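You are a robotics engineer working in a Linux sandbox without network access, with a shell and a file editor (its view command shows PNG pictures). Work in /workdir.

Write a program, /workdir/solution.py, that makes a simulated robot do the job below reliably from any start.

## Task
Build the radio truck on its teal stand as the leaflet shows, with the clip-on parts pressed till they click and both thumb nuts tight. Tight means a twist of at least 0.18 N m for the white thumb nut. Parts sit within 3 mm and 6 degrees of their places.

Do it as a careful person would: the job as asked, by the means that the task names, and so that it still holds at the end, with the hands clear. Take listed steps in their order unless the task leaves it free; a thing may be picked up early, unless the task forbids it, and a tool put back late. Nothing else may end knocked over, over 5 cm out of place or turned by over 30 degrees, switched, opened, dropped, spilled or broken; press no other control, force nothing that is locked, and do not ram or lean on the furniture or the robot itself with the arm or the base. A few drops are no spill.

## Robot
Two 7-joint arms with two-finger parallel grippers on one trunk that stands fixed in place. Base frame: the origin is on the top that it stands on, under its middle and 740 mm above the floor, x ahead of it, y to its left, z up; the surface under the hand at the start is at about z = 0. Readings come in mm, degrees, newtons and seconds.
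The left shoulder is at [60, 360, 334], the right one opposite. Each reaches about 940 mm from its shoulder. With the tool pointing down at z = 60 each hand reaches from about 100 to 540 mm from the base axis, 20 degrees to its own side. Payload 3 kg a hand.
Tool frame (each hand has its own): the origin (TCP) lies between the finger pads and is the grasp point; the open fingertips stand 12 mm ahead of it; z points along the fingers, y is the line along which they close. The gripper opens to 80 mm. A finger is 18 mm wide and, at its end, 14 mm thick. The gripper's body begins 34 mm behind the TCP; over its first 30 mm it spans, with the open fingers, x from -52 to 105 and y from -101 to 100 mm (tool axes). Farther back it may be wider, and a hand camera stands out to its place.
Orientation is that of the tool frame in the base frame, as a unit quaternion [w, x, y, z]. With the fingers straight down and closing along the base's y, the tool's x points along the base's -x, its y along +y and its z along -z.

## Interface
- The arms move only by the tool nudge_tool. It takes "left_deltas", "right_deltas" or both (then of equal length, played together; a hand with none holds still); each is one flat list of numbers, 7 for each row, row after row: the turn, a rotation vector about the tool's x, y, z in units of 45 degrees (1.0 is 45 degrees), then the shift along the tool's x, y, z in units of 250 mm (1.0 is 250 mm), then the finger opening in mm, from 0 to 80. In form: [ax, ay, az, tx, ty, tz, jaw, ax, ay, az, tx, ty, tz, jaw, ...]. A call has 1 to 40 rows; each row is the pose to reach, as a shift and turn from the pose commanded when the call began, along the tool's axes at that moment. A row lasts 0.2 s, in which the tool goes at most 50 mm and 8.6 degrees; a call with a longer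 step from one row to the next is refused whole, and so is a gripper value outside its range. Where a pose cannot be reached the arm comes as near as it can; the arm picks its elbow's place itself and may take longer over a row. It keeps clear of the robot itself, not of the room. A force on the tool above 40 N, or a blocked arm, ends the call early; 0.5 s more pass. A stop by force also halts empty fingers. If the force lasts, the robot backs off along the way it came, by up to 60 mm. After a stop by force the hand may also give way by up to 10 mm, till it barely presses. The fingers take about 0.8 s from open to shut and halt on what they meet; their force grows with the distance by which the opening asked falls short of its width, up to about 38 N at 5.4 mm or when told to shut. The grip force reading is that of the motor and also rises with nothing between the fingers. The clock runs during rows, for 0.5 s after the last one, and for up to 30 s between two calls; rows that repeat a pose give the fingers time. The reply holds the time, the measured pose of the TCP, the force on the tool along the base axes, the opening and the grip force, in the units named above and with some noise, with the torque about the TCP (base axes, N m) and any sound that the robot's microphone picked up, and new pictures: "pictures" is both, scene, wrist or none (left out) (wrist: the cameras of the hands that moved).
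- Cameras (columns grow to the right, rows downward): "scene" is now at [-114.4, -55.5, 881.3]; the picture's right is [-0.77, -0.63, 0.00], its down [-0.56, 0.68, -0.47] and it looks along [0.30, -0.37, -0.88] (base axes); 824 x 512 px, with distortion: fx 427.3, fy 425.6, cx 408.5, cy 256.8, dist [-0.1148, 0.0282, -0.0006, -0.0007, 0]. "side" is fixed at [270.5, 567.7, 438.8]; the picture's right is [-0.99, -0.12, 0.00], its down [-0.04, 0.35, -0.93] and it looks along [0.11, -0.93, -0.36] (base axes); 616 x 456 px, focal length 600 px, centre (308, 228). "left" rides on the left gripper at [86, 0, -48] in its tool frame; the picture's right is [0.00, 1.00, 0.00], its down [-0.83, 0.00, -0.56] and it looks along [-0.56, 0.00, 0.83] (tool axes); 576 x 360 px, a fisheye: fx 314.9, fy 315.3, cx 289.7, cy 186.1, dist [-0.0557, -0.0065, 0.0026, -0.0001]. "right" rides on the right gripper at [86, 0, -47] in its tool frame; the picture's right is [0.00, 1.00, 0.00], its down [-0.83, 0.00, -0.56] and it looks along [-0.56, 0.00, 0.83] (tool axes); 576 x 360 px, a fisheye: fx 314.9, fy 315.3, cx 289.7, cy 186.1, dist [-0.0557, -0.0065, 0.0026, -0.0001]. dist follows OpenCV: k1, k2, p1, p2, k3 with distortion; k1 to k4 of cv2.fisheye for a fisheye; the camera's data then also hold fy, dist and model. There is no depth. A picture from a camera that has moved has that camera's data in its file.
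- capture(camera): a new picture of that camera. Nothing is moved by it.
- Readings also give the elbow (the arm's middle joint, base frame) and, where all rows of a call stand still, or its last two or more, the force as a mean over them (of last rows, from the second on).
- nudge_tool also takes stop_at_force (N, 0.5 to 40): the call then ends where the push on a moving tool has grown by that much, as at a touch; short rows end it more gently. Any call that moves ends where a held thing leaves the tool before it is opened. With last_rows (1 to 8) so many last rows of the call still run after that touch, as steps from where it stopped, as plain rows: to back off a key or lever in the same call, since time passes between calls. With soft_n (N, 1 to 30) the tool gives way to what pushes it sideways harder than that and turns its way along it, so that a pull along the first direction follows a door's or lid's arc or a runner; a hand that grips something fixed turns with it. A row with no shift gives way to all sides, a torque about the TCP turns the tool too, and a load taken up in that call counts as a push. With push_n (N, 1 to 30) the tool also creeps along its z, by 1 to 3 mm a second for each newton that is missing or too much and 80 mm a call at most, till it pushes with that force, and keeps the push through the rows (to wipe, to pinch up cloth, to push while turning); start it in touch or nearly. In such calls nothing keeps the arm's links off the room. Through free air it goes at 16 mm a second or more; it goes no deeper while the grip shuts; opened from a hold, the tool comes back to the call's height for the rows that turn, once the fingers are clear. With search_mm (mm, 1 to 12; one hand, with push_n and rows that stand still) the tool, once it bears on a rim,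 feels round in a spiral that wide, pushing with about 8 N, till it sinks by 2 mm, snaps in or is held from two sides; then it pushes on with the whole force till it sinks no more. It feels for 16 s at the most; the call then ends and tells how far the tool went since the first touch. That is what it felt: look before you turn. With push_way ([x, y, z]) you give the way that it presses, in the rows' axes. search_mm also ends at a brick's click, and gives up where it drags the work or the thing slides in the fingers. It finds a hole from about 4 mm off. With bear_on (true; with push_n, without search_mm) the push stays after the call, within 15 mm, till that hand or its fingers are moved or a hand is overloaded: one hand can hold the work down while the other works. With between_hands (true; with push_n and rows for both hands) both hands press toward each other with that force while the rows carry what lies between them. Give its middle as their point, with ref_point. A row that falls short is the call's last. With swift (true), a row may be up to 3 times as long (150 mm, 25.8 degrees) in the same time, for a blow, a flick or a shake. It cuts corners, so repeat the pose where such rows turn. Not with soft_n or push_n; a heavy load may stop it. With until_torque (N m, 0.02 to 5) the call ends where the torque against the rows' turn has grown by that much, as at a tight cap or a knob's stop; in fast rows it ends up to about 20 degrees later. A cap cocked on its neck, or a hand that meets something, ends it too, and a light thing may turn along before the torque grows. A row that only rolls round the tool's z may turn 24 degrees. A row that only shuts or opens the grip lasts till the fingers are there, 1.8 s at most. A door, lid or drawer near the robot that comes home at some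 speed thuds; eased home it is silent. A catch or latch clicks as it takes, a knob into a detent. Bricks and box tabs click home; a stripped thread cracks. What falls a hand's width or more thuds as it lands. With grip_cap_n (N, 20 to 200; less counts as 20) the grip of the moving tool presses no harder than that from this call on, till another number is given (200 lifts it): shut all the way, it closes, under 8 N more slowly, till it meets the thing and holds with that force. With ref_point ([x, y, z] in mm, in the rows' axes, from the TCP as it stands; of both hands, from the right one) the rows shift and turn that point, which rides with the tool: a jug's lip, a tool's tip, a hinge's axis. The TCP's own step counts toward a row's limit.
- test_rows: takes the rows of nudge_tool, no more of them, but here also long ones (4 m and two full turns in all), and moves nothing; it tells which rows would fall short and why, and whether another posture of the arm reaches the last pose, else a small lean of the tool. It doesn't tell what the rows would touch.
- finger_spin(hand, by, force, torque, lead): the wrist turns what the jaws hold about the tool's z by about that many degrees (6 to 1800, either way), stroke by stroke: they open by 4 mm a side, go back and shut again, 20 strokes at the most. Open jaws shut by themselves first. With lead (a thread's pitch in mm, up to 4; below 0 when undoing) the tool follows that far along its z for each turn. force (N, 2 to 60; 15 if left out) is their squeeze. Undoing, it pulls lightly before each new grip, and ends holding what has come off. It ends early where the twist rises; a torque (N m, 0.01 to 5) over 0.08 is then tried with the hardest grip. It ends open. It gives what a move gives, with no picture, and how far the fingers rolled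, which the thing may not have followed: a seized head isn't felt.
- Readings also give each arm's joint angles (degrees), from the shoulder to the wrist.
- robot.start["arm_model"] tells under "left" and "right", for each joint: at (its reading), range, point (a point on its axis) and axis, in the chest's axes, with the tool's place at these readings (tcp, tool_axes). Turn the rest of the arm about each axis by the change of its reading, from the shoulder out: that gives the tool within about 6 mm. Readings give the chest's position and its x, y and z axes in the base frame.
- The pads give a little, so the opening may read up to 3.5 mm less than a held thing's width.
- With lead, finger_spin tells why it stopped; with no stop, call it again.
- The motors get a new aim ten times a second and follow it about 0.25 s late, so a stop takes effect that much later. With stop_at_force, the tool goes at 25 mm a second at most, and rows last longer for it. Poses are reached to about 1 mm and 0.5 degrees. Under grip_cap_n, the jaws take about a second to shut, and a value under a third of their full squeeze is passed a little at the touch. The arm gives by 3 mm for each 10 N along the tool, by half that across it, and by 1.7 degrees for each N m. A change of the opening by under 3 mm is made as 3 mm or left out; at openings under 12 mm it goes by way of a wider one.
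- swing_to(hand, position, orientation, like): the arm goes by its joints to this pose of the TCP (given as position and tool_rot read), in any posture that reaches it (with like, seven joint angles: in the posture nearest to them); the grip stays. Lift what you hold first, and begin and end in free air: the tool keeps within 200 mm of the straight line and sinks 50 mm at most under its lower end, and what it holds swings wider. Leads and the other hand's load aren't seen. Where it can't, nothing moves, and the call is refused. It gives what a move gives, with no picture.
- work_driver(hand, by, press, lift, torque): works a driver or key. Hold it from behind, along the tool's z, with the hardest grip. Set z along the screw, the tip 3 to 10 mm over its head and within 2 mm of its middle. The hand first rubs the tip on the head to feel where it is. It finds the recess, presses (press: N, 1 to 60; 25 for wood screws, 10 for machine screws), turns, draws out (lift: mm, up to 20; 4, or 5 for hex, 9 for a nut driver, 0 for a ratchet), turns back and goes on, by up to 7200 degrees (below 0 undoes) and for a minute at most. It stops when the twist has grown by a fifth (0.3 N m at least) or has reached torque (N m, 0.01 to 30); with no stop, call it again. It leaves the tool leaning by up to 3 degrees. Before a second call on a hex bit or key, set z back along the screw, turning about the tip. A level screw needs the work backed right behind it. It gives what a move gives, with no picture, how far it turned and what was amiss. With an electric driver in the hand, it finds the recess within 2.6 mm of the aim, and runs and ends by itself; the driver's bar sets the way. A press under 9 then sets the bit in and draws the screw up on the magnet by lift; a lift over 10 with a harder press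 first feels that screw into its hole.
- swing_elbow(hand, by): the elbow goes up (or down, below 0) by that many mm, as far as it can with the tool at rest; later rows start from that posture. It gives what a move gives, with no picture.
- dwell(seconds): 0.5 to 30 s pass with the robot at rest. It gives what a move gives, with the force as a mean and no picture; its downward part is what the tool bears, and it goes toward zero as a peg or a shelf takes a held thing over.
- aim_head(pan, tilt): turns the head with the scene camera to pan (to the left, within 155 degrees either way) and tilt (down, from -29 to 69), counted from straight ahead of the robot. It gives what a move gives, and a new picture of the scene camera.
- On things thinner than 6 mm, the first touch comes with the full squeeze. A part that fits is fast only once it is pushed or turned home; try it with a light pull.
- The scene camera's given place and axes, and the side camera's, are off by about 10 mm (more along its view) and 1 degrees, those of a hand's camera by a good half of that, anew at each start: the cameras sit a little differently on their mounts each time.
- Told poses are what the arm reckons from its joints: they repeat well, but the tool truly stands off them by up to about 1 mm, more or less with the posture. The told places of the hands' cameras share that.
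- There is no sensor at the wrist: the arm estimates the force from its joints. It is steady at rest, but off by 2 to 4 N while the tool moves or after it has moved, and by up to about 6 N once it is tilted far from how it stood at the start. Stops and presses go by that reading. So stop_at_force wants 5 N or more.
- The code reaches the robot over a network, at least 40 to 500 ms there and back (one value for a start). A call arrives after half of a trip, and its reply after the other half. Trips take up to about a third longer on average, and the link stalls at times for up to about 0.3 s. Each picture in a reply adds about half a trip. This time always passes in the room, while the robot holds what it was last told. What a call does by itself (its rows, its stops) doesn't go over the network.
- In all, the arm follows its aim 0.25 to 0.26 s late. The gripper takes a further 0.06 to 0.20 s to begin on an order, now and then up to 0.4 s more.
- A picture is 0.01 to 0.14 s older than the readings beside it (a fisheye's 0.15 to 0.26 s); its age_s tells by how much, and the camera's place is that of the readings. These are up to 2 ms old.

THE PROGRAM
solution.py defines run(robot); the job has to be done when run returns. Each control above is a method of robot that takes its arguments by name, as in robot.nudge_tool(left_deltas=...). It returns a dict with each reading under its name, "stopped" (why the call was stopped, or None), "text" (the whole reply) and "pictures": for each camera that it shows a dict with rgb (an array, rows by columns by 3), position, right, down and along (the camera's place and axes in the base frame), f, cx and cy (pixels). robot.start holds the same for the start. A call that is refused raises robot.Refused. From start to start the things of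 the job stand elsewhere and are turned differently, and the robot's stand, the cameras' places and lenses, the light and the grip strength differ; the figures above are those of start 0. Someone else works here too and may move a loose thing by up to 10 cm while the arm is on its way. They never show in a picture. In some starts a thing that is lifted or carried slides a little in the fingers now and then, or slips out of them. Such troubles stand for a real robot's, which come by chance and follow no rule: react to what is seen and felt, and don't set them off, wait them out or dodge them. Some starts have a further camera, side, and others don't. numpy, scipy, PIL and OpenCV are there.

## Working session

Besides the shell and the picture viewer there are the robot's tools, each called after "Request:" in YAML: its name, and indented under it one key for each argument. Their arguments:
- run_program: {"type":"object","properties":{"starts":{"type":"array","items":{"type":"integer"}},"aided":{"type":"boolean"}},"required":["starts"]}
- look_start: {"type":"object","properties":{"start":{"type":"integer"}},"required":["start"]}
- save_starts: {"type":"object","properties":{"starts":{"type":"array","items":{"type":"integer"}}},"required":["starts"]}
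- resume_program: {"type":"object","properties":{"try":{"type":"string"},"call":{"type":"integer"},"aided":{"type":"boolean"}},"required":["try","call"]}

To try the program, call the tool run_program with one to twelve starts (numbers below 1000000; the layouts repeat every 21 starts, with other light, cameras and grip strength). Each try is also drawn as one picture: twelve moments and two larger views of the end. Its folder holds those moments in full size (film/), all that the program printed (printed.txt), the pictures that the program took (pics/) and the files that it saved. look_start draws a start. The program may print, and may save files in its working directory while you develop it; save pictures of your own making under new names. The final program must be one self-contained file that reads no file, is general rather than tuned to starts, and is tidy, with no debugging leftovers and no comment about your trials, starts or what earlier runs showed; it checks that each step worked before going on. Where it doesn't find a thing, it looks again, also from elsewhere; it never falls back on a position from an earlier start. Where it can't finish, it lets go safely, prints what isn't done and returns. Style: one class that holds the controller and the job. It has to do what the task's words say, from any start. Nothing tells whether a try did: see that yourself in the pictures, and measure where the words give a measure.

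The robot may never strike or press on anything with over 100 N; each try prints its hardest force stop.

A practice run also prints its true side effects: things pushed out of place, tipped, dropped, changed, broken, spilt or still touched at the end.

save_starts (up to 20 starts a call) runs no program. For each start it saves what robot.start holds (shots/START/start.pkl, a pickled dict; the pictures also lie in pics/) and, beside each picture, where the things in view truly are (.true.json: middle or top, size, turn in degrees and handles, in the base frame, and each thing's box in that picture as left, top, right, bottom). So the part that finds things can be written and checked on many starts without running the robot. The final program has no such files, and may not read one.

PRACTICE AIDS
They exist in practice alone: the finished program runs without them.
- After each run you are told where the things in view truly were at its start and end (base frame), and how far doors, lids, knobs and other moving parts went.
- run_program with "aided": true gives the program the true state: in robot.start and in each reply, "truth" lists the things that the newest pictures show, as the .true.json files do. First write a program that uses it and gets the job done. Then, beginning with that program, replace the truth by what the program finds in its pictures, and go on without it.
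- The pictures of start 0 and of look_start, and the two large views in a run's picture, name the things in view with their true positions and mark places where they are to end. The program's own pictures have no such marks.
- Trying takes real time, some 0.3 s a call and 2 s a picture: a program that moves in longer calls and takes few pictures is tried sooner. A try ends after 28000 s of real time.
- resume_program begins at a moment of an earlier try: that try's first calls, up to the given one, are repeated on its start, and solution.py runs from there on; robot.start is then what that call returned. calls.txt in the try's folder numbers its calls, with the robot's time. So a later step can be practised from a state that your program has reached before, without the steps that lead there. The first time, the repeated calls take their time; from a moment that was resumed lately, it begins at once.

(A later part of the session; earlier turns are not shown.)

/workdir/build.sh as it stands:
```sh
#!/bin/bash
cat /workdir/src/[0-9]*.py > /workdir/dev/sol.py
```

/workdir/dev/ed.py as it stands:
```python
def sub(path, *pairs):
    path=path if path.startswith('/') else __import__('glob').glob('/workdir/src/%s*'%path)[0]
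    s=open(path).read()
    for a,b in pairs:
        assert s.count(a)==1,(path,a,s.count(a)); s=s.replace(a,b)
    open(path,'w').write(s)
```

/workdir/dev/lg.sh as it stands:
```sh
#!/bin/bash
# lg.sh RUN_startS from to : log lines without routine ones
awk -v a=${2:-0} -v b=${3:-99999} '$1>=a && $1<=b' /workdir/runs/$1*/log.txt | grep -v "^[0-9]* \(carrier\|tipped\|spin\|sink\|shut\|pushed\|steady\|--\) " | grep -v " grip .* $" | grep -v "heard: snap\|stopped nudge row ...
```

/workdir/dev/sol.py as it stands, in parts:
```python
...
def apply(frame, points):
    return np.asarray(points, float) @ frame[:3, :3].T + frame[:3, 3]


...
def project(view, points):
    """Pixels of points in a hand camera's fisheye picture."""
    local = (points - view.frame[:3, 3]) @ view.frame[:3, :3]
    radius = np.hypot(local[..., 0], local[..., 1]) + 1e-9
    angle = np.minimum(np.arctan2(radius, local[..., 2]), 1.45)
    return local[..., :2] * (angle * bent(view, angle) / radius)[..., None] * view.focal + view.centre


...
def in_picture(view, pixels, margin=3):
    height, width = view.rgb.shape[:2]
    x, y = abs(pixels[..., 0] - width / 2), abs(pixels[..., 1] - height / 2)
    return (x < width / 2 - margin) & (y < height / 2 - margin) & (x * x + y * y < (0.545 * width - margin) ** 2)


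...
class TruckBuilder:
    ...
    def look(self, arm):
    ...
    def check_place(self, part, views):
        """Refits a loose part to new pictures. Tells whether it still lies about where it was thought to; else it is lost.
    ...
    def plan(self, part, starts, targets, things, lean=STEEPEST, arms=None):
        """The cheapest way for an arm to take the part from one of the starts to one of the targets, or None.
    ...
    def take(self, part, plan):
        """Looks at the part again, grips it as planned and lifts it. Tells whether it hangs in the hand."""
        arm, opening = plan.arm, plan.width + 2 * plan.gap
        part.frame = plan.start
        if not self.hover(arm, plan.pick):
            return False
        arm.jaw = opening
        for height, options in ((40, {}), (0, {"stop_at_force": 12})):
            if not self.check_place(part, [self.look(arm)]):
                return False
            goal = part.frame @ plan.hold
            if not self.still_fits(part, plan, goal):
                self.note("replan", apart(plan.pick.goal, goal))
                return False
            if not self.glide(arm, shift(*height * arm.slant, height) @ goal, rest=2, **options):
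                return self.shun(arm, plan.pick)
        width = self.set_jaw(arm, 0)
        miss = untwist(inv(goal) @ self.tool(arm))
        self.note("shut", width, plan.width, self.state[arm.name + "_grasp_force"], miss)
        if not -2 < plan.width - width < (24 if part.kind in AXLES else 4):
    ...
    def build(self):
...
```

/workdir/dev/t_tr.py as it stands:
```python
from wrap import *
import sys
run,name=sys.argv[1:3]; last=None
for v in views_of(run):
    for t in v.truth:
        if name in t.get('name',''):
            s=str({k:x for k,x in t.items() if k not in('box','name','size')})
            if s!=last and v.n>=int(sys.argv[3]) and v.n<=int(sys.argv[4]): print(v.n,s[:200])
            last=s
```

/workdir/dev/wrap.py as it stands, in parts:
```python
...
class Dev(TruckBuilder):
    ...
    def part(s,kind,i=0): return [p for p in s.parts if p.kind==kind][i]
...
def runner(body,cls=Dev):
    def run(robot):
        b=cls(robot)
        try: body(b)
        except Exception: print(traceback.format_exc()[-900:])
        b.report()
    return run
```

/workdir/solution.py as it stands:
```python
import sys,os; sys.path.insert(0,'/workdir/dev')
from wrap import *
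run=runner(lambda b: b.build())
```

View /workdir/m1.png

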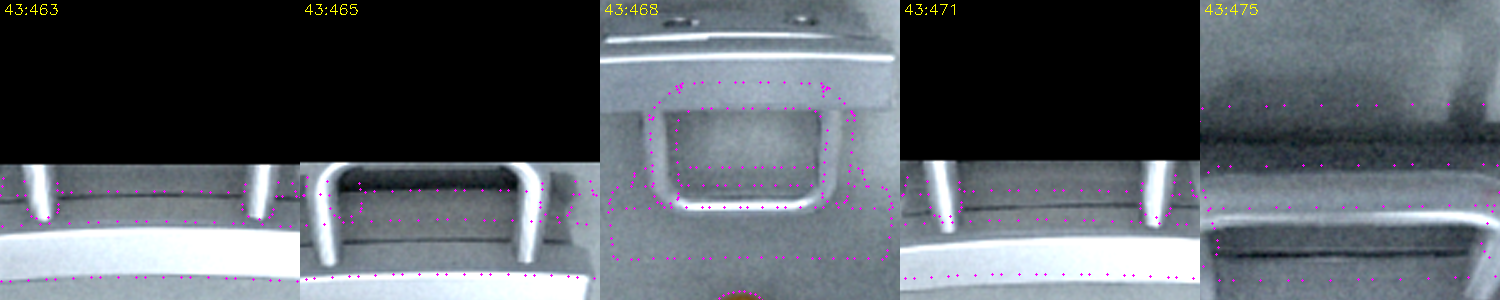

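```bash
cd /workdir/dev; cat > /tmp/e.py <<'E'
import sys; sys.path.insert(0,'/workdir/dev')
from ed import sub
sub('70_', ('''            if not self.check_place(part, [self.look(arm)]):
                return False
            goal = part.frame @ plan.hold
''','''            view = self.look(arm)
            framed = in_picture(view, project(view, apply(part.frame, part.shape.middle[None])), 30).all()
            if (framed or not height) and not self.check_place(part, [view]):
                return False
            goal = part.frame @ plan.hold
'''))
E
../py /tmp/e.py; ../build.sh; cd ..; for s in 79 76 61 80 94; do echo "--- $s"; W=135 dev/lg.sh 071_start$s | grep -v " clear \| pecks \[[-0-9.]*\] \| mount \| gears " | grep -B1 -A1 -v " == " | grep -v "^--" | head -42; done
```

```text
--- 79
86 found motor 0.76 [406.0 -108.4 9.8] [0.0 0.0 1.0]
86 shift plain axle right 0.65 0.42 [490.00 -536.43]
108 shift body right 0.88 0.87 [309.05 -581.98]
125 shift seat right 0.00
132 drag seat [-76.00 -131.64] [0.6 1.6 0.0]
133 dragged [-76.0 -131.6 0.0] [-0.7 2.8 0.4]
158 found seat 1.29 [388.3 -416.8 15.9] [-0.0 0.0 1.0]
158 seek seat 11 []
158 shift motor left 0.43 1.51 [427.14 -24.78]
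176 shift roll bar right 1.48 3.88 [415.55 118.59]
196 shift receiver left 3.38 0.60 [370.00 3.57]
203   short left [155.8 -261.0 88.8] [-0.3 0.2 30.7] 0.25 [58 34 20 124 -20 2 -7] [(row 3: the arm would meet the robot's body; short b
203 shift receiver left 5.96 0.60 [370.00 3.57]
210   short left [155.7 -264.2 156.3] [-0.0 -0.0 96.9] 0.30 [47 28 31 129 -14 -2 -13] [(row 1: the arm would meet the robot's body; sho
210 shift receiver left 7.95 0.60 [370.00 3.57]
217   short left [156.0 -264.0 157.3] [0.3 0.1 97.7] 0.52 [48 27 30 129 -14 -2 -12] [(row 1: the arm would meet the robot's body; short
217 shift receiver left 9.94 0.60 [370.00 3.57]
224   short left [156.1 -264.5 156.7] [0.4 -0.3 97.0] 0.15 [47 28 31 129 -14 -2 -13] [(row 1: the arm would meet the robot's body; shor
224 shift exhaust left 1.65 2.55 [126.90 -186.88]
243 shift chassis left 5.48 0.98 [220.00 -221.43]
246 place chassis 0.47 [-0.9 0.3 -0.4 -0.0 0.1 0.1] 6
261 == chassis left 0.98 [20 0 14 0 0 0] 8.00 4.00 [0 0]
272 place chassis 0.49 [-0.9 0.5 -0.1 0.0 0.1 -0.2] 1
304 found chassis 0.88 [219.7 -221.5 31.3] [-0.0 -0.0 1.0]
304 seek chassis 14 []
304 == chassis left 1.08 [20 0 16 0 0 0] 8.00 4.00 [0 0]
315 place chassis 0.47 [-0.1 0.0 -0.1 -0.1 -0.1 -0.0] 6
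338 == motor left 1.51 [8 3 20 0 0 0] 8.00 2.00 [0 0]
373 == battery left 1.83 [-13 0 20 -25 0 178] 8.00 4.00 [15 16]
395 inspect battery 5.04 0.73 [-1.0 0.0 0.7 -0.0 -12.0 0.9]
403 shift receiver left 1.41
411 drag receiver [14.49 54.09] [1.8 -1.8 4.9]
412 dragged [14.5 54.1 -0.0] [1.2 -0.5 6.2]
437 review exhaust 0.45
437 found receiver 1.39 [167.0 -223.7 8.4] [-0.0 0.0 1.0]
437 seek receiver 10 []
437 == receiver left 1.29 [-1 0 19 0 -8 0] 6.00 4.00 [8 8]
521 == bumper left 2.02 [-8 0 17 0 -16 0] 8.00 4.00 [16 16]
560 shift bull bar right 2.95 2.43 [428.68 -452.01]
581 == bull bar right 2.34 [14 0 9 0 64 0] 8.00 4.00 [25 64]
623 pecks [3.1 3.2 3.5 3.0 3.1 3.1 3.1 3.5 4.0 4.3 4.1 3.7 3.3 3.6 3.8 4.2 4.3 4.0 1.7] at [1.9 -1.3 0.0]
643 pecks [3.5 3.9 3.9 1.4] at [1.5 -0.5 0.1]
--- 76
85 found motor 0.79 [410.7 105.4 9.4] [0.0 0.0 1.0]
85 shift plain axle right 0.31 0.18 [475.00 -436.70]
106 shift cab left 0.67 0.17 [145.00 -121.70]
113 place cab 0.07 [0.6 5.1 -0.0 -0.0 0.0 -2.5] 1
143 found cab 1.26 [380.4 -217.8 25.1] [0.0 0.0 1.0]
143 seek cab 13 []
143 shift cab left 0.76 0.17 [145.00 -121.70]
159 shift spare wheel right 0.36 0.31 [250.00 193.30]
179 shift nut right 0.49 0.13 [445.00 58.30]
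195 shift chassis left 5.66 1.44 [190.00 43.30]
214 == chassis right 1.29 [-1 0 16 -13 0 180] 8.00 4.00 [7 7]
266 put back
275 == chassis left 1.48 [-21 0 16 0 -8 0] 8.00 4.00 [7 7]
345 == battery left 0.86 [0 0 20 0 0 0] 8.00 4.00 [0 0]
368 shift receiver left 5.46 0.68 [220.00 58.30]
386 == receiver right 0.68 [-1 0 19 -13 0 180] 8.00 4.00 [7 7]
400   SLIP  []
423 review bull bar 0.46
423 found receiver 1.12 [246.0 29.9 11.0] [1.0 -0.0 0.0]
423 seek receiver 10 []
423 shift receiver right 2.11 5.46 [213.03 122.33]
442 shift receiver right 3.48 0.85 [235.00 73.30]
482 review exhaust 0.45
482 found receiver 1.04 [232.7 69.7 8.1] [-0.0 -0.0 1.0]
482 seek receiver 10 []
482 == receiver right 0.85 [1 0 19 0 8 0] 8.00 4.00 [8 7]
568 == bumper left 1.29 [-11 0 16 -13 0 180] 8.00 4.00 [7 7]
582   SLIP  []
607 found bumper 1.14 [504.0 -279.1 12.1] [-1.0 0.0 0.0]
607 seek bumper 11 []
607 == bumper left 3.23 [-16 0 10 -95 0 153] 6.00 4.00 [25 64]
610   short left [639.5 -156.7 395.9] [0.4 -2.3 -2.0] 0.41 [32 30 20 76 -43 59 52] []
645 == bull bar right 2.76 [14 0 9 0 64 0] 8.00 4.00 [25 64]
673 pecks [2.4 4.3 2.4] at [-0.0 0.3 0.1]
683 == body left 1.13 [-12 0 17 0 -16 0] 8.00 4.00 [15 15]
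797 == nut left 0.13 [0 0 15 0 0 180] 8.00 4.00 [0 0]
838 shift roll bar right 0.75 4.00 [175.55 78.28]
856 == roll bar right 4.00 [-10 0 33 0 -48 0] 8.00 4.00 [48 48]
887 pecks [3.7 3.5 2.7 3.0 3.4 3.1 3.5 3.5 3.3 3.2 3.0 2.7 1.1] at [-0.2 0.1 -0.3]
893 shift seat left 4.04 0.19 [370.87 118.80]
898   short left [138.1 -236.2 158.1] [1.2 3.1 -3.0] 0.46 [37 29 44 119 -7 36 -72] []
899   short left [138.1 -236.1 158.4] [1.2 3.2 -2.7] 0.49 [37 29 44 119 -7 36 -72] []
--- 61
86 shift aerial left 2.21 1.56 [460.00 292.48]
105 shift bull bar right 1.18 2.38 [381.16 -367.52]
126 shift motor left 0.54 1.51 [277.14 -234.17]
145 shift roll bar right 0.82 3.84 [461.10 -397.52]
165 shift nut left 0.22 0.13 [400.00 -247.52]
185 shift bumper left 1.28 1.03 [155.65 -112.52]
202 == chassis left 1.91 [-20 0 14 0 0 0] 8.00 4.00 [0 0]
238 == motor left 1.51 [8 3 20 0 0 0] 8.00 2.00 [0 0]
274 shift aerial left 2.48 1.59 [205.00 -217.52]
291 shift battery right 0.98 0.56 [460.00 292.48]
312 == battery left 0.56 [0 0 20 0 0 0] 8.00 4.00 [0 0]
327 SLID [0.0 6.0 0.0]
338 == receiver right 0.93 [-4 0 20 0 0 0] 8.00 4.00 [0 0]
392 == plain axle right 0.00 [0 43 4 0 0 90] 8.00 4.00 [0 0]
420 shift bumper left 2.10 1.09 [172.83 -18.76]
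439 == bumper left 1.09 [-13 0 16 -25 0 178] 8.00 4.00 [15 15]
472 == bull bar right 2.46 [14 0 9 0 64 0] 8.00 4.00 [25 64]
477 place bull bar 0.49 [0.1 -0.2 -1.8 -0.4 -0.1 0.0] 1
499 found bull bar 1.15 [397.7 -367.4 12.8] [1.0 0.0 0.0]
499 seek bull bar 11 []
499 == bull bar right 2.45 [14 0 9 0 64 0] 8.00 4.00 [25 64]
532 == body left 1.20 [-12 0 17 0 -16 0] 8.00 4.00 [16 15]
572 inspect body 3.06 1.07 [0.8 0.8 -2.0 -0.1 0.5 -0.2]
572 == spare wheel right 0.31 [0 0 17 0 0 0] 8.00 4.00 [0 0]
617 found spare wheel 1.75 [349.0 220.8 8.7] [0.0 0.0 1.0]
617 seek spare wheel 11 []
617 == spare wheel right 0.31 [0 0 17 0 0 0] 8.00 4.00 [0 0]
761 == seat left 0.32 [0 0 15 0 0 0] 8.00 4.00 [0 0]
788 shift exhaust right 2.38 2.32 [366.90 287.93]
796 place exhaust 0.50 [-0.3 -0.1 0.0 0.3 0.1 -0.0] 7
832 found exhaust 0.92 [382.9 275.2 6.2] [1.0 -0.0 0.0]
832 seek exhaust 10 []
832 == exhaust left 2.48 [10 0 20 73 0 164] 8.00 4.00 [41 48]
836 place exhaust 0.41 [0.0 0.0 -0.0 0.1 -0.0 0.0] 7
856 == aerial left 2.08 [8 0 19 0 32 0] 8.00 4.00 [31 32]
882 shift cab right 1.16 0.14 [430.00 -307.52]
901 == cab left 0.14 [-9 0 32 0 -8 0] 8.00 4.00 [7 7]
--- 80
86 shift bull bar right 0.80 2.52 [396.16 -247.85]
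103 shift motor left 0.95 1.51 [461.65 -130.71]
122 shift roll bar right 0.92 4.08 [415.00 -426.75]
142 shift beacon right 0.49 0.13 [460.00 -292.85]
160 shift nut right 0.68 0.13 [460.00 -187.85]
176 shift bumper left 2.15 1.02 [464.35 7.15]
196 == chassis left 0.55 [-20 0 14 0 0 0] 8.00 4.00 [0 0]
219   short left [325.5 19.6 65.1] [0.9 -1.2 3.7] 0.89 [59 15 -6 150 8 15 -44] []
219 put back
227 == chassis left 1.02 [20 0 14 0 0 0] 8.00 4.00 [0 0]
245   stopped nudge row 3 (left hand): the force on the tool passed its limit at 40 N (the readings are  [-1.7 -1.0 -0.3]
263 == motor left 1.51 [8 3 20 0 0 0] 8.00 2.00 [0 0]
403 == bumper left 1.39 [-13 0 16 -25 0 178] 8.00 4.00 [15 15]
431 pecks [3.3 3.4 1.2] at [-0.8 -0.5 0.1]
441 == bull bar right 2.58 [16 0 11 0 56 0] 8.00 4.00 [33 56]
446 place bull bar 0.45 [-0.1 -2.7 40.9 177.8 0.0 -0.1] 1
468 found bull bar 1.22 [416.0 -248.6 12.0] [1.0 -0.0 0.0]
468 seek bull bar 11 []
468 == bull bar right 2.54 [16 0 11 0 56 0] 8.00 4.00 [33 56]
494 pecks [2.6 2.5 4.7 2.7] at [-0.4 1.9 0.1]
504 == body left 0.13 [10 0 17 0 0 0] 8.00 4.00 [0 0]
686 == seat left 0.65 [3 0 16 0 -8 0] 8.00 4.00 [7 7]
712 shift exhaust left 1.34
719 drag exhaust [33.13 -123.64] [2.6 -2.2 5.0]
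720 dragged [33.1 -123.6 0.0] [-1.2 -1.5 -0.8]
746 found exhaust 1.03 [105.2 -25.5 6.6] [1.0 -0.0 -0.0]
746 seek exhaust 10 []
746 shift exhaust left 5.49 2.35 [201.90 -222.40]
761 put back
767 shift exhaust left 6.74 2.41 [139.10 -187.85]
774 place exhaust 0.50 [-4.1 -4.1 0.2 -2.6 2.6 0.0] 2
815 found exhaust 0.96 [159.0 -188.1 6.6] [1.0 -0.0 -0.0]
815 seek exhaust 11 []
815 == exhaust left 2.48 [10 0 20 73 0 164] 8.00 4.00 [42 48]
820 place exhaust 0.46 [-0.2 -0.1 -0.0 -0.2 -0.0 0.0] 7
836 pecks [3.9 3.9 1.3] at [-1.3 -0.5 0.2]
842 == aerial left 1.96 [8 0 19 0 32 0] 8.00 4.00 [32 32]
--- 94
86 shift plain axle left 0.26 0.00 [145.00 -141.52]
108 shift seat right 0.65 0.13 [430.00 -277.52]
127 shift bull bar right 0.35 2.53 [411.16 -366.52]
143 shift roll bar right 3.32 4.23 [370.55 -466.55]
162 shift exhaust right 1.21 2.68 [154.10 8.48]
180 shift chassis left 5.70 0.46 [355.00 188.48]
200 == chassis right 0.46 [20 0 14 0 0 180] 8.00 4.00 [0 0]
236 shift motor right 0.66 1.51 [443.35 170.62]
254 == motor left 1.51 [8 3 20 0 0 0] 8.00 2.00 [0 0]
293 == battery left 1.37 [-16 0 20 -13 0 180] 8.00 4.00 [8 7]
316 shift receiver right 2.00 0.38 [280.00 248.48]
335 == receiver right 0.38 [0 0 17 0 0 0] 8.00 4.00 [0 0]
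389 == plain axle left 0.00 [0 43 4 0 0 90] 8.00 4.00 [0 0]
420 shift bumper left 0.83 1.11 [260.65 -261.52]
437 == bumper left 1.11 [-13 0 16 -25 0 178] 8.00 4.00 [15 15]
573 == nut right 0.31 [-4 0 15 0 0 180] 8.00 4.00 [0 0]
614 shift nut left 2.31
623   short left [55.0 -226.0 122.1] [0.3 0.2 81.9] 0.13 [48 29 42 126 -90 29 102] [(row 2: the arm would meet the robot's body; short 
625 shift nut left 4.31
631   short left [55.2 -227.0 121.5] [0.2 -0.5 81.5] 0.26 [47 30 43 126 -90 30 102] [(row 2: the arm would meet the robot's body; short
633 shift nut left 2.44
640 drag nut [146.82 39.34] [-0.9 3.4 6.6]
641 dragged [146.8 39.3 -0.0] [0.5 3.2 3.1]
668 found nut 1.43 [23.4 -258.6 6.9] [0.0 -0.0 1.0]
668 seek nut 10 []
668 shift nut left 3.10
668 shift nut right 3.40
679 drag nut [0.00 8.00] [-1.2 -0.1 4.8]
680 dragged [0.0 8.0 -0.0] [-1.3 -2.4 4.5]
702 review exhaust 0.48
702 found nut 1.69 [23.5 -250.9 6.8] [0.0 0.0 1.0]
702 seek nut 6 []
702 shift nut left 4.75
711 drag nut [146.82 39.34] [1.8 1.0 2.6]
712 dragged [146.8 39.3 -0.0] [0.8 3.1 1.5]
739 found nut 1.76 [56.0 -240.8 6.9] [0.0 -0.0 1.0]
739 seek nut 10 []
739 no plan nut [56.0 -240.8 0.1] [0.0 -0.0 1.0]
753 review exhaust 0.39
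753 shift nut right 3.03
764 drag nut [73.54 73.54] [-1.8 -0.9 9.3]
765 dragged [73.5 73.5 0.0] [-2.1 0.1 -0.1]
```

```bash
cd /workdir; cat > dev/inline.sh <<'E'
#!/bin/bash
# solution.py = sources + logging wrapper in one file
cd /workdir; ./build.sh; { cat dev/sol.py; grep -v "^from sol import\|shots/0/start.pkl" dev/wrap.py; echo "run=runner(lambda b: b.build())"; } > solution.py
E
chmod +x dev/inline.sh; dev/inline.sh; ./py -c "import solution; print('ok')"
```

```text
ok
```

Request:
run_program:
  starts: [110,108,119,105,107,113]
  aided: true

```text
start 110: the program ran to its end; ended at 2054 s after 888 calls; force stops 0; side effects: none; picture: runs/072_start110/film.png
truly, at the start (base frame, mm): truck chassis middle [196.0, -569.0, 33.0], turned 93.0 degrees; truck battery middle [383.0, -135.0, 9.0], turned -69.0 degrees; plain axle middle [283.0, -15.0, 27.0], turned 117.0 degrees; geared axle middle [158.0, 49.0, 27.0], turned -22.0 degrees; truck body middle [286.0, -488.0, 18.0], turned -86.0 degrees; spare wheel middle [410.0, 3.0, 9.0], turned -165.0 degrees; truck motor middle [431.0, 75.0, 10.0], turned -73.0 degrees; radio receiver middle [188.0, -214.0, 8.0], turned 111.0 degrees; truck bumper middle [114.0, -198.0, 7.0], turned 174.0 degrees; bull bar middle [247.0, -304.0, 13.0], turned 80.0 degrees; white thumb nut middle [434.0, -273.0, 7.0], turned -2.0 degrees; white thumb nut middle [214.0, -366.0, 7.0], turned 29.0 degrees; truck seat middle [476.0, -444.0, 17.0], turned 136.0 degrees; roll bar middle [119.0, -77.0, 6.0], turned 80.0 degrees; truck aerial middle [486.0, 7.0, 46.0], turned -85.0 degrees; exhaust stack middle [381.0, -349.0, 7.0], turned -49.0 degrees
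truly, at the end (base frame, mm): truck chassis middle [325.0, -200.0, 67.0], turned -90.0 degrees; truck battery middle [324.0, -190.0, 51.0], turned 90.0 degrees; plain axle middle [324.0, -272.0, 53.0], turned 90.0 degrees; geared axle middle [324.0, -128.0, 53.0], turned -90.0 degrees; truck body middle [325.0, -199.0, 74.0], turned -90.0 degrees; spare wheel middle [325.0, -111.0, 79.0], turned -165.0 degrees; truck motor middle [328.0, -143.0, 52.0], turned -90.0 degrees; radio receiver middle [325.0, -237.0, 50.0], turned 90.0 degrees; truck bumper middle [325.0, -86.0, 49.0], turned -90.0 degrees; bull bar middle [325.0, -315.0, 62.0], turned -89.0 degrees; white thumb nut middle [325.0, -290.0, 95.0], turned 88.0 degrees; white thumb nut middle [325.0, -110.0, 95.0], turned 59.0 degrees; truck seat middle [325.0, -189.0, 91.0], turned -90.0 degrees; roll bar middle [325.0, -152.0, 100.0], turned 91.0 degrees; truck aerial middle [341.0, -253.0, 134.0], turned 140.0 degrees; exhaust stack middle [309.0, -253.0, 109.0], turned -85.0 degrees
The truck is built.
calls 887 1507 s cpu 202 MB 568

start 108: the program ran to its end; ended at 2259 s after 992 calls; force stops 0; side effects: none; picture: runs/072_start108/film.png
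truly, at the start (base frame, mm): truck chassis middle [255.0, -206.0, 33.0], turned 89.0 degrees; truck battery middle [454.0, -134.0, 9.0], turned 172.0 degrees; plain axle middle [510.0, 281.0, 27.0], turned 166.0 degrees; geared axle middle [220.0, 255.0, 27.0], turned 111.0 degrees; truck body middle [352.0, -249.0, 18.0], turned -96.0 degrees; spare wheel middle [393.0, 221.0, 9.0], turned 73.0 degrees; truck motor middle [87.0, 35.0, 10.0], turned -165.0 degrees; radio receiver middle [471.0, 98.0, 8.0], turned -148.0 degrees; truck bumper middle [488.0, -226.0, 7.0], turned 163.0 degrees; bull bar middle [422.0, -440.0, 13.0], turned 18.0 degrees; white thumb nut middle [113.0, -71.0, 7.0], turned -133.0 degrees; white thumb nut middle [388.0, 154.0, 7.0], turned 152.0 degrees; truck seat middle [339.0, -95.0, 17.0], turned 25.0 degrees; roll bar middle [452.0, -49.0, 6.0], turned -119.0 degrees; truck aerial middle [359.0, 88.0, 46.0], turned -95.0 degrees; exhaust stack middle [112.0, -168.0, 7.0], turned -55.0 degrees
truly, at the end (base frame, mm): truck chassis middle [325.0, 0.0, 67.0], turned -90.0 degrees; truck battery middle [325.0, 10.0, 51.0], turned 90.0 degrees; plain axle middle [324.0, -72.0, 53.0], turned 90.0 degrees; geared axle middle [325.0, 72.0, 53.0], turned -90.0 degrees; truck body middle [324.0, 1.0, 74.0], turned -90.0 degrees; spare wheel middle [325.0, 89.0, 79.0], turned 165.0 degrees; truck motor middle [328.0, 57.0, 52.0], turned -90.0 degrees; radio receiver middle [325.0, -37.0, 50.0], turned -90.0 degrees; truck bumper middle [325.0, 115.0, 49.0], turned -91.0 degrees; bull bar middle [324.0, -114.0, 62.0], turned -90.0 degrees; white thumb nut middle [325.0, 90.0, 95.0], turned 3.0 degrees; white thumb nut middle [324.0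, -90.0, 95.0], turned 47.0 degrees; truck seat middle [324.0, 11.0, 91.0], turned -90.0 degrees; roll bar middle [325.0, 48.0, 100.0], turned 91.0 degrees; truck aerial middle [340.0, -53.0, 134.0], turned -79.0 degrees; exhaust stack middle [308.0, -53.0, 109.0], turned -51.0 degrees
The truck is built.
calls 992 1742 s cpu 270 MB 552

start 119: the program ran to its end; ended at 2504 s after 1030 calls; force stops 0; side effects: none; picture: runs/072_start119/film.png
truly, at the start (base frame, mm): truck chassis middle [207.0, -367.0, 33.0], turned -89.0 degrees; truck battery middle [230.0, 4.0, 9.0], turned -120.0 degrees; plain axle middle [152.0, 147.0, 27.0], turned -75.0 degrees; geared axle middle [227.0, 248.0, 27.0], turned -103.0 degrees; truck body middle [351.0, -433.0, 18.0], turned 92.0 degrees; spare wheel middle [454.0, -148.0, 9.0], turned -150.0 degrees; truck motor middle [165.0, -3.0, 10.0], turned -135.0 degrees; radio receiver middle [473.0, 67.0, 8.0], turned 91.0 degrees; truck bumper middle [385.0, 130.0, 7.0], turned -21.0 degrees; bull bar middle [119.0, -156.0, 13.0], turned -68.0 degrees; white thumb nut middle [137.0, 64.0, 7.0], turned -40.0 degrees; white thumb nut middle [468.0, -24.0, 7.0], turned -145.0 degrees; truck seat middle [445.0, -262.0, 17.0], turned 69.0 degrees; roll bar middle [464.0, 195.0, 6.0], turned -109.0 degrees; truck aerial middle [496.0, 127.0, 46.0], turned -104.0 degrees; exhaust stack middle [310.0, 60.0, 7.0], turned 175.0 degrees
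truly, at the end (base frame, mm): truck chassis middle [325.0, -50.0, 67.0], turned -90.0 degrees; truck battery middle [325.0, -40.0, 51.0], turned -90.0 degrees; plain axle middle [325.0, -122.0, 53.0], turned -90.0 degrees; geared axle middle [325.0, 22.0, 53.0], turned -89.0 degrees; truck body middle [325.0, -49.0, 74.0], turned -90.0 degrees; spare wheel middle [325.0, 39.0, 79.0], turned -16.0 degrees; truck motor middle [328.0, 7.0, 52.0], turned -89.0 degrees; radio receiver middle [325.0, -87.0, 50.0], turned -90.0 degrees; truck bumper middle [325.0, 64.0, 49.0], turned -89.0 degrees; bull bar middle [325.0, -165.0, 62.0], turned -90.0 degrees; white thumb nut middle [325.0, 40.0, 95.0], turned 171.0 degrees; white thumb nut middle [325.0, -140.0, 95.0], turned -26.0 degrees; truck seat middle [325.0, -39.0, 91.0], turned -90.0 degrees; roll bar middle [325.0, -2.0, 100.0], turned 91.0 degrees; truck aerial middle [341.0, -103.0, 134.0], turned 151.0 degrees; exhaust stack middle [309.0, -103.0, 109.0], turned -46.0 degrees
The truck is built.
calls 1029 1776 s cpu 200 MB 566

start 105: the program ran to its end; ended at 2634 s after 1198 calls; force stops 0; side effects: none; picture: runs/072_start105/film.png
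truly, at the start (base frame, mm): truck chassis middle [148.0, -654.0, 33.0], turned 62.0 degrees; truck battery middle [476.0, -225.0, 9.0], turned 69.0 degrees; plain axle middle [259.0, -236.0, 28.0], turned 0.0 degrees; geared axle middle [355.0, -148.0, 27.0], turned -10.0 degrees; truck body middle [342.0, -565.0, 18.0], turned -103.0 degrees; spare wheel middle [494.0, 17.0, 9.0], turned 78.0 degrees; truck motor middle [412.0, -339.0, 10.0], turned 166.0 degrees; radio receiver middle [279.0, -414.0, 8.0], turned -80.0 degrees; truck bumper middle [398.0, -400.0, 7.0], turned 92.0 degrees; bull bar middle [620.0, -656.0, 13.0], turned -31.0 degrees; white thumb nut middle [200.0, -397.0, 7.0], turned 59.0 degrees; white thumb nut middle [465.0, -383.0, 7.0], turned -6.0 degrees; truck seat middle [534.0, -621.0, 17.0], turned -95.0 degrees; roll bar middle [397.0, -16.0, 6.0], turned -97.0 degrees; truck aerial middle [433.0, -158.0, 46.0], turned -67.0 degrees; exhaust stack middle [230.0, -150.0, 7.0], turned 173.0 degrees
truly, at the end (base frame, mm): truck chassis middle [325.0, -299.0, 67.0], turned -89.0 degrees; truck battery middle [325.0, -290.0, 51.0], turned 91.0 degrees; plain axle middle [325.0, -371.0, 53.0], turned -88.0 degrees; geared axle middle [324.0, -228.0, 53.0], turned -88.0 degrees; truck body middle [325.0, -299.0, 74.0], turned -89.0 degrees; spare wheel middle [324.0, -210.0, 79.0], turned -164.0 degrees; truck motor middle [328.0, -242.0, 52.0], turned -89.0 degrees; radio receiver middle [326.0, -336.0, 50.0], turned 90.0 degrees; truck bumper middle [324.0, -185.0, 49.0], turned -89.0 degrees; bull bar middle [326.0, -414.0, 62.0], turned -89.0 degrees; white thumb nut middle [324.0, -209.0, 95.0], turned 165.0 degrees; white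 thumb nut middle [326.0, -389.0, 95.0], turned 129.0 degrees; truck seat middle [325.0, -289.0, 91.0], turned -89.0 degrees; roll bar middle [324.0, -252.0, 100.0], turned 90.0 degrees; truck aerial middle [341.0, -353.0, 134.0], turned -127.0 degrees; exhaust stack middle [309.0, -353.0, 109.0], turned -81.0 degrees
The motor slipped out of the fingers.
The bumper slipped out of the fingers.
The bumper slipped out of the fingers.
The truck is built.
calls 1191 1917 s cpu 273 MB 556

start 107: the program ran to its end; ended at 2326 s after 950 calls; force stops 1, the hardest at 40 N; side effects: none; picture: runs/072_start107/film.png
truly, at the start (base frame, mm): truck chassis middle [126.0, -189.0, 33.0], turned 5.0 degrees; truck battery middle [526.0, -225.0, 9.0], turned 148.0 degrees; plain axle middle [311.0, 117.0, 28.0], turned -99.0 degrees; geared axle middle [242.0, 260.0, 27.0], turned 122.0 degrees; truck body middle [424.0, -343.0, 18.0], turned 0.0 degrees; spare wheel middle [465.0, 85.0, 9.0], turned 72.0 degrees; truck motor middle [427.0, -35.0, 10.0], turned 27.0 degrees; radio receiver middle [398.0, -188.0, 8.0], turned -156.0 degrees; truck bumper middle [458.0, -137.0, 7.0], turned 147.0 degrees; bull bar middle [457.0, -266.0, 13.0], turned -177.0 degrees; white thumb nut middle [461.0, 17.0, 7.0], turned -81.0 degrees; white thumb nut middle [193.0, -30.0, 7.0], turned 180.0 degrees; truck seat middle [332.0, -238.0, 17.0], turned 17.0 degrees; roll bar middle [449.0, 278.0, 6.0], turned -80.0 degrees; truck aerial middle [363.0, 211.0, 46.0], turned -54.0 degrees; exhaust stack middle [276.0, -9.0, 7.0], turned 168.0 degrees
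truly, at the end (base frame, mm): truck chassis middle [325.0, 1.0, 67.0], turned -90.0 degrees; truck battery middle [325.0, 11.0, 51.0], turned 90.0 degrees; plain axle middle [325.0, -71.0, 53.0], turned 90.0 degrees; geared axle middle [325.0, 73.0, 53.0], turned -91.0 degrees; truck body middle [326.0, 1.0, 74.0], turned -91.0 degrees; spare wheel middle [326.0, 90.0, 79.0], turned 103.0 degrees; truck motor middle [329.0, 58.0, 52.0], turned -90.0 degrees; radio receiver middle [325.0, -36.0, 50.0], turned 90.0 degrees; truck bumper middle [326.0, 115.0, 49.0], turned -91.0 degrees; bull bar middle [324.0, -114.0, 62.0], turned -90.0 degrees; white thumb nut middle [326.0, 91.0, 95.0], turned 98.0 degrees; white thumb nut middle [325.0, -89.0, 95.0], turned 43.0 degrees; truck seat middle [326.0, 11.0, 91.0], turned -91.0 degrees; roll bar middle [326.0, 48.0, 100.0], turned 90.0 degrees; truck aerial middle [341.0, -53.0, 134.0], turned -144.0 degrees; exhaust stack middle [309.0, -53.0, 109.0], turned -27.0 degrees
The truck is built.
calls 950 1645 s cpu 255 MB 575

start 113: the program ran to its end; ended at 2142 s after 930 calls; force stops 0; side effects: none; picture: runs/072_start113/film.png
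truly, at the start (base frame, mm): truck chassis middle [230.0, -303.0, 33.0], turned -91.0 degrees; truck battery middle [180.0, -58.0, 9.0], turned 21.0 degrees; plain axle middle [39.0, 136.0, 27.0], turned -71.0 degrees; geared axle middle [401.0, 226.0, 27.0], turned 156.0 degrees; truck body middle [304.0, -407.0, 18.0], turned 90.0 degrees; spare wheel middle [519.0, 288.0, 9.0], turned 65.0 degrees; truck motor middle [145.0, 105.0, 10.0], turned -139.0 degrees; radio receiver middle [397.0, 111.0, 8.0], turned -123.0 degrees; truck bumper middle [304.0, -118.0, 7.0], turned 73.0 degrees; bull bar middle [372.0, -266.0, 13.0], turned -172.0 degrees; white thumb nut middle [164.0, -286.0, 7.0], turned 40.0 degrees; white thumb nut middle [73.0, -109.0, 7.0], turned -24.0 degrees; truck seat middle [435.0, -303.0, 17.0], turned 48.0 degrees; roll bar middle [285.0, 166.0, 6.0], turned 140.0 degrees; truck aerial middle [480.0, 65.0, 46.0], turned -84.0 degrees; exhaust stack middle [404.0, -26.0, 7.0], turned 56.0 degrees
truly, at the end (base frame, mm): truck chassis middle [325.0, 1.0, 67.0], turned -90.0 degrees; truck battery middle [325.0, 10.0, 51.0], turned -91.0 degrees; plain axle middle [324.0, -71.0, 53.0], turned -91.0 degrees; geared axle middle [325.0, 73.0, 53.0], turned -90.0 degrees; truck body middle [325.0, 1.0, 74.0], turned -90.0 degrees; spare wheel middle [325.0, 90.0, 79.0], turned -25.0 degrees; truck motor middle [328.0, 58.0, 52.0], turned -90.0 degrees; radio receiver middle [325.0, -36.0, 50.0], turned -90.0 degrees; truck bumper middle [326.0, 115.0, 49.0], turned -90.0 degrees; bull bar middle [324.0, -114.0, 62.0], turned -90.0 degrees; white thumb nut middle [326.0, 91.0, 95.0], turned -110.0 degrees; white thumb nut middle [324.0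, -89.0, 95.0], turned 110.0 degrees; truck seat middle [325.0, 11.0, 91.0], turned -90.0 degrees; roll bar middle [325.0, 48.0, 100.0], turned 89.0 degrees; truck aerial middle [340.0, -53.0, 134.0], turned 19.0 degrees; exhaust stack middle [308.0, -53.0, 109.0], turned -27.0 degrees
The truck is built.
calls 926 1568 s cpu 224 MB 550
```

```bash
cd /workdir; for s in 110 108 119 105 107 113; do echo "--- $s"; W=150 dev/lg.sh 072_start$s | grep -v " clear \| pecks \[[-0-9.]*\] \| mount \| gears \| == \| shift \| seek \| found \| review" | head -24; done
```

```text
--- 110
145 place exhaust 0.47 [0.1 0.2 -0.3 0.3 -0.0 -0.0] 6
157 SLID [0.0 1.7 0.0]
348 place plain axle 0.21 [7.0 3.2 -1.8 0.1 0.0 0.3] 1
484 pecks [2.52 0.82] at [-0.2 1.3 0.1]
516   refused swing_to right
690 pecks [2.5 2.5 2.5 1.1] at [-0.6 1.9 0.0]
723 place exhaust 0.40 [0.0 0.9 1.5 0.3 -0.0 0.0] 1
745 place exhaust 0.43 [-0.0 0.2 -0.0 0.1 -0.0 0.0] 6
747 place exhaust 0.45 [0.0 0.0 -0.1 -0.0 -0.0 0.0] 7
764 pecks [2.5 3.9 3.6 0.8] at [1.1 -0.4 -0.3]
789 pecks [3.36 0.56] at [-0.1 1.7 -0.0]
--- 108
110 place body 0.09 [2.4 6.1 0.1 0.0 0.0 0.0] 1
496 pecks [3.3 3.8 1.5] at [-1.8 -0.6 0.1]
620 SLID [0.0 4.7 0.0]
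779 pecks [2.8 2.8 2.7 2.5 2.5 2.5 2.8 2.7 2.7 2.2] at [1.2 -0.3 -0.2]
792 thumb roll bar left 0.00 [0.0 -0.0 70.3 0.0 0.0 -30.0]
813 SLID [-0.4 2.7 -0.8]
852 place exhaust 0.37 [-0.0 0.1 -0.1 0.1 0.0 0.0] 2
873 pecks [5.1 5.4 5.0 4.2 5.1 5.2 2.4] at [0.4 -1.6 -0.1]
984 pecks [4.46 1.66] at [-0.4 1.4 0.3]
--- 119
222 place motor 0.42 [0.0 0.0 -0.1 0.1 -0.0 0.1] 7
241 thumb motor left 1.08 [5.6 4.3 32.8 2.4 -8.8 29.9]
409   refused swing_to left
445 pecks [3.9 4.3 4.8 2.8] at [0.5 -0.9 0.1]
464 pecks [2.0 3.7 1.8] at [0.5 -0.3 0.2]
485 pecks [1.5 3.6 2.8 4.2 1.5] at [0.2 -0.0 0.2]
495 put back
768 SLID [-1.6 11.9 0.0]
796 pecks [-0.1 0.3 0.5 0.3 0.7 -0.1 0.6 1.0 1.0 0.8 1.2 0.5 0.2 0.5 1.0 1.0 0.7 0.6 0.3 1.0 0.8] at [-0.3 0.3 0.1]
822 pecks [0.7 0.3 0.4 -0.2 0.5 1.0 0.6 0.5 1.2 0.4 0.9 1.2 0.9 0.4 1.0 0.3 0.6 0.3 0.7 0.2 0.9] at [-0.1 0.2 -0.0]
826 put back
863 place exhaust 0.27 [-0.0 -0.3 -0.2 -0.3 -0.0 -0.0] 2
890 place exhaust 0.35 [0.1 -0.0 0.0 0.0 -0.0 0.0] 7
913   short right [664.7 -82.6 550.2] [1.2 2.2 -1.7] 0.41 [28 15 1 70 -13 84 -20] []
--- 105
188   refused swing_to right
205 place battery 0.41 [0.0 0.0 -0.3 -0.0 -0.0 -0.0] 7
212 SLID [-3.3 11.3 0.0]
212 put back
234   refused swing_to right
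235   refused swing_to right
236   refused swing_to right
258 SLID [0.6 1.7 0.0]
280   refused swing_to right
283   short right [204.7 -92.9 65.4] [-0.3 -0.0 22.8] 0.49 [-101 -2 163 172 2 6 -209] [(row 3: joint 3, 4, 7 at its end (1 is at the shoulder); short 
284   short right [204.2 -93.1 55.5] [-0.8 -0.2 38.4] 1.58 [-99 -6 163 171 1 4 -207] [(row 1: joint 3, 7 at its end (1 is at the shoulder); short by 1
386   refused swing_to right
388   refused swing_to right
422   SLIP  []
607   SLIP  []
648   SLIP  []
786 inspect battery 9.09 0.84 [0.8 0.8 1.3 0.2 -23.5 -0.7]
966 SLID [1.0 0.7 0.0]
985 thumb roll bar left 0.03 [5.6 3.3 71.5 2.4 -8.8 29.9]
1038 pecks [3.8 6.6 3.9] at [0.2 0.4 0.1]
1068 pecks [3.7 3.6 0.9] at [-2.3 -0.7 0.1]
1105   short left [606.6 -16.1 611.0] [-0.7 -2.9 -1.3] 0.28 [31 7 3 78 1 70 -11] []
--- 107
132 drag exhaust [-90.51 -90.51] [1.6 1.1 5.4]
133   stopped nudge row 2 (left hand): the force on the tool passed its limit at 40 N (the readings are  [1.4 -0.2 -0.5]
133 dragged [0.2 -0.1 3.8] [1.4 -0.2 -0.5]
156 place exhaust 0.46 [-0.1 -0.1 0.9 -1.1 0.0 -0.0] 6
161 drag exhaust [-90.51 -90.51] [1.4 0.7 5.9]
162 dragged [-0.5 -1.3 2.8] [0.9 0.4 4.2]
164   short left [275.0 -12.8 127.6] [-0.8 0.5 -3.0] 0.15 [58 3 2 151 0 26 -70] []
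193 drag exhaust [-90.51 -90.51] [1.1 -0.4 6.3]
194 dragged [-3.1 -3.7 2.5] [0.6 -1.3 4.6]
196   short left [267.5 -21.2 127.0] [-1.2 -0.1 -3.2] 0.10 [59 4 2 150 0 26 -59] []
296 thumb motor left 1.01 [6.5 1.0 32.8 0.0 -9.0 0.0]
344 place receiver 0.01 [-7.9 -3.1 -0.0 0.0 -0.0 -0.0] 1
533 pecks [3.7 3.4 5.5 3.4] at [-0.3 2.2 -0.1]
754 thumb roll bar right 0.00 [0.0 0.0 70.3 -0.0 -0.0 -90.0]
781 SLID [0.0 1.7 0.0]
808 place exhaust 0.43 [0.0 -0.0 0.1 -0.9 -0.0 -0.0] 1
917 pecks [4.39 1.79] at [0.2 2.0 -0.1]
--- 113
109 place bull bar 0.21 [-0.4 -5.9 38.0 -175.7 0.5 -1.7] 1
155   refused swing_to left
158   refused swing_to left
161   refused swing_to left
204 place exhaust 0.49 [-0.2 0.1 -0.3 0.2 0.0 -0.0] 7
491 pecks [2.6 2.4 2.2] at [-0.4 -0.4 0.0]
757 place exhaust 0.41 [0.0 -1.4 40.6 177.9 -0.0 -0.0] 1
757 replan [2.16 177.93]
759 replan [6.55 178.35]
761 place exhaust 0.39 [-0.1 0.0 -0.1 0.1 0.0 -0.0] 3
821   refused swing_to right
893 pecks [2.9 2.6 3.8 4.1 1.1] at [-0.3 1.8 -0.2]
```

View /workdir/runs/072_start107/film.png

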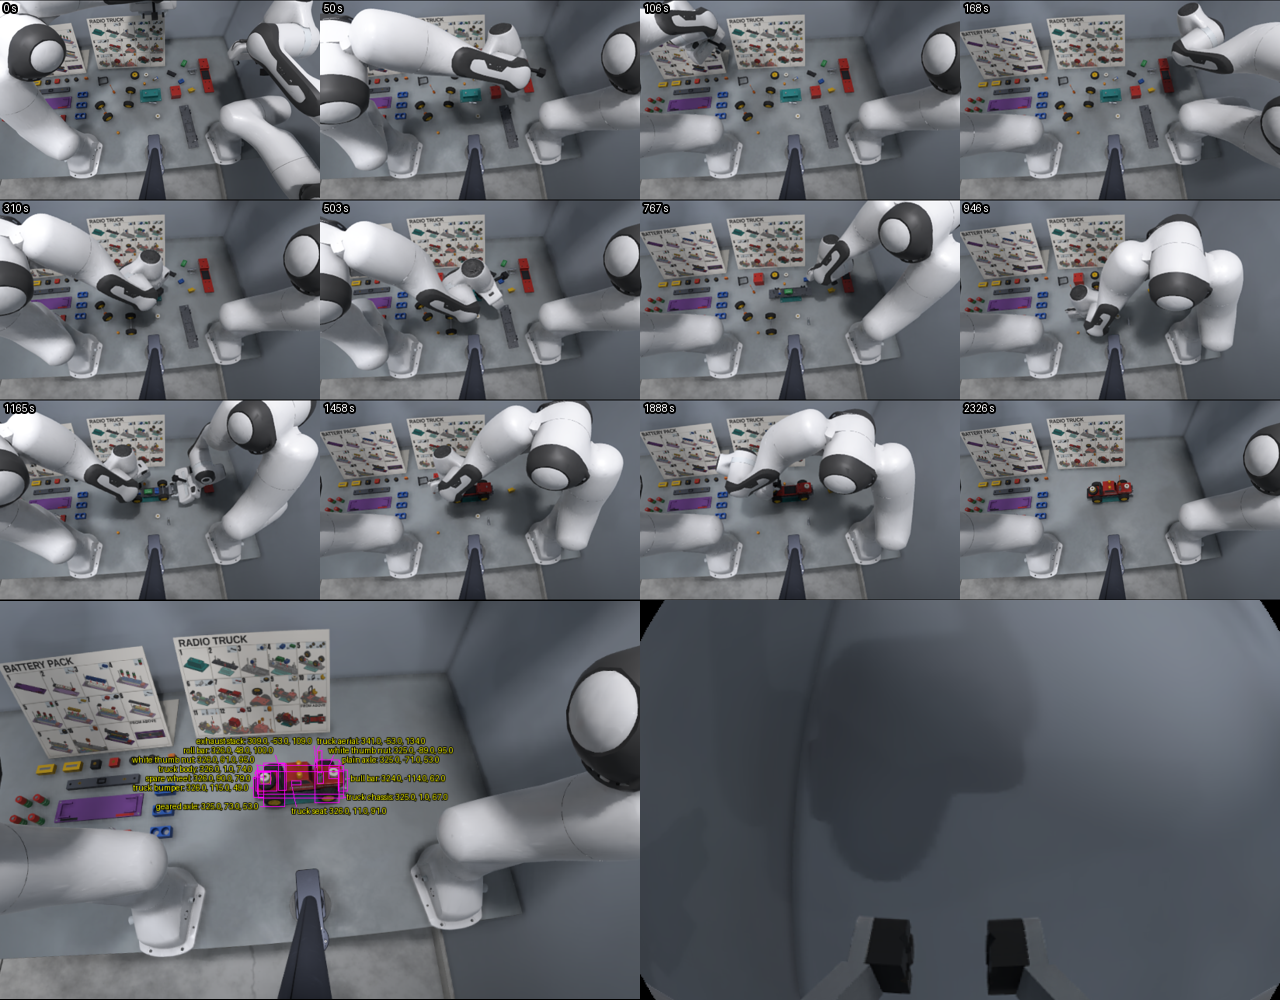

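```bash
cd /workdir; awk '$1>=120 && $1<=250' runs/072_start107/log.txt | cut -c1-150 | grep -v " place \| carrier " | head -50; cd dev; ../py t_tr.py 072_start107 exhaust 0 300 | cut -c1-200 | head; S=400 C=4 ../py multi.py 072_start107:127,156,188,222:exhaust:90 | cut -c1-200 | head; sed -n '/^def loose_holds/,/^def /p' ../src/45_grip.py
```

```text
125 shift exhaust left 0.00
131   stopped nudge row 4 (left hand): touch [2.1 -0.5 0.1]
131 sink [0.3 -0.1 3.6] [2.1 -0.5 0.1]
132 drag exhaust [-90.51 -90.51] [1.6 1.1 5.4]
133   stopped nudge row 2 (left hand): the force on the tool passed its limit at 40 N (the readings are  [1.4 -0.2 -0.5]
133 dragged [0.2 -0.1 3.8] [1.4 -0.2 -0.5]
154 review bull bar 0.45
154 found exhaust 0.82 [275.2 -9.5 6.6] [1.0 0.0 0.0]
154 gears [0.42 0.00]
154 seek exhaust 9 []
154 shift exhaust left 0.00
160   stopped nudge row 4 (left hand): touch [1.9 -0.7 0.8]
160 sink [0.1 -0.2 3.6] [1.9 -0.7 0.8]
161 drag exhaust [-90.51 -90.51] [1.4 0.7 5.9]
162   stopped nudge row 3 (left hand): touch [0.9 0.4 4.2]
162 dragged [-0.5 -1.3 2.8] [0.9 0.4 4.2]
164   short left [275.0 -12.8 127.6] [-0.8 0.5 -3.0] 0.15 [58 3 2 151 0 26 -70] []
186 found exhaust 0.97 [274.5 -10.3 6.2] [1.0 -0.0 -0.0]
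186 gears [0.42 0.00]
186 seek exhaust 10 []
186 shift exhaust left 0.00
192   stopped nudge row 3 (left hand): touch [1.0 -1.4 1.3]
192 sink [0.1 0.2 4.3] [1.0 -1.4 1.3]
193 drag exhaust [-90.51 -90.51] [1.1 -0.4 6.3]
194   stopped nudge row 3 (left hand): touch [0.6 -1.3 4.6]
194 dragged [-3.1 -3.7 2.5] [0.6 -1.3 4.6]
196   short left [267.5 -21.2 127.0] [-1.2 -0.1 -3.2] 0.10 [59 4 2 150 0 26 -59] []
217 review bull bar 0.43
217 found exhaust 0.91 [272.3 -12.9 6.4] [1.0 0.0 -0.0]
217 gears [0.42 0.00]
217 seek exhaust 10 []
217 shift exhaust right 4.65 2.40 [139.10 -80.60]
226 shut 41.40 41.90 28.90 [0.0 0.7 0.1 -0.1 -0.1 -0.3]
236 -- chassis 1 462s
236 == chassis left 1.55 [36 0 16 0 0 180] 8.00 4.00 [0 0]
6 {'centre': [276.0, -9.0, 7.0], 'yaw': 168.0, 'tilt': 90, 'foot_top_z': [-1.0, 15.0]}
137 {'centre': [275.0, -9.0, 7.0], 'yaw': 168.0, 'tilt': 90, 'foot_top_z': [-1.0, 15.0]}
166 {'centre': [275.0, -10.0, 7.0], 'yaw': 168.0, 'tilt': 90, 'foot_top_z': [-1.0, 15.0]}
198 {'centre': [273.0, -13.0, 7.0], 'yaw': 169.0, 'tilt': 90, 'foot_top_z': [-1.0, 15.0]}
227 {'centre': [273.0, -13.0, 7.0], 'yaw': 167.0, 'tilt': 90, 'foot_top_z': [-1.0, 15.0]}
231 {'centre': [160.0, -81.0, 128.0], 'yaw': -85.0, 'tilt': 90, 'foot_top_z': [120.0, 136.0]}
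242 {'centre': [160.0, -85.0, 7.0], 'yaw': -91.0, 'tilt': 90, 'foot_top_z': [-3.0, 17.0]}
def loose_holds(skin, centre, radius):
    """Sets of tool frames for dragging a part, with the widths between the fingers and the room that these need:
    round it from any side, then on a low top near its middle with the shut fingers or with one open finger."""
    frames = touch_frames(centre * [1, 1, 0] + [0, 0, 3], 0, 36, range(-40, 41, 8))
    yield frames, 2 * abs(frames[:, :3, 1] @ (skin - centre).T).max(1), TAKING
    tops = skin[np.argsort(-skin[:, 2])]
    tops = tops[np.unique(((tops - centre)[:, :2] * 3 / radius).round(), axis=0, return_index=True)[1]]
    tops = tops[np.argsort(norm((tops - centre)[:, :2], axis=1) + 0.6 * tops[:, 2])]
    for points in (tops[:2], tops[1:16]):
        frames = touch_frames(points, 0, 72, range(-60, 61, 3))
        yield frames, 0, TOUCHING
        for (aside, roll), s in product(((47, 0), (53, 24), (53, 38)), BOTH):
            yield frames @ shift(z=12) @ turn("x", -s * roll) @ shift(0, s * aside, -12), 80, TOUCHING


def give(frame, force):
```

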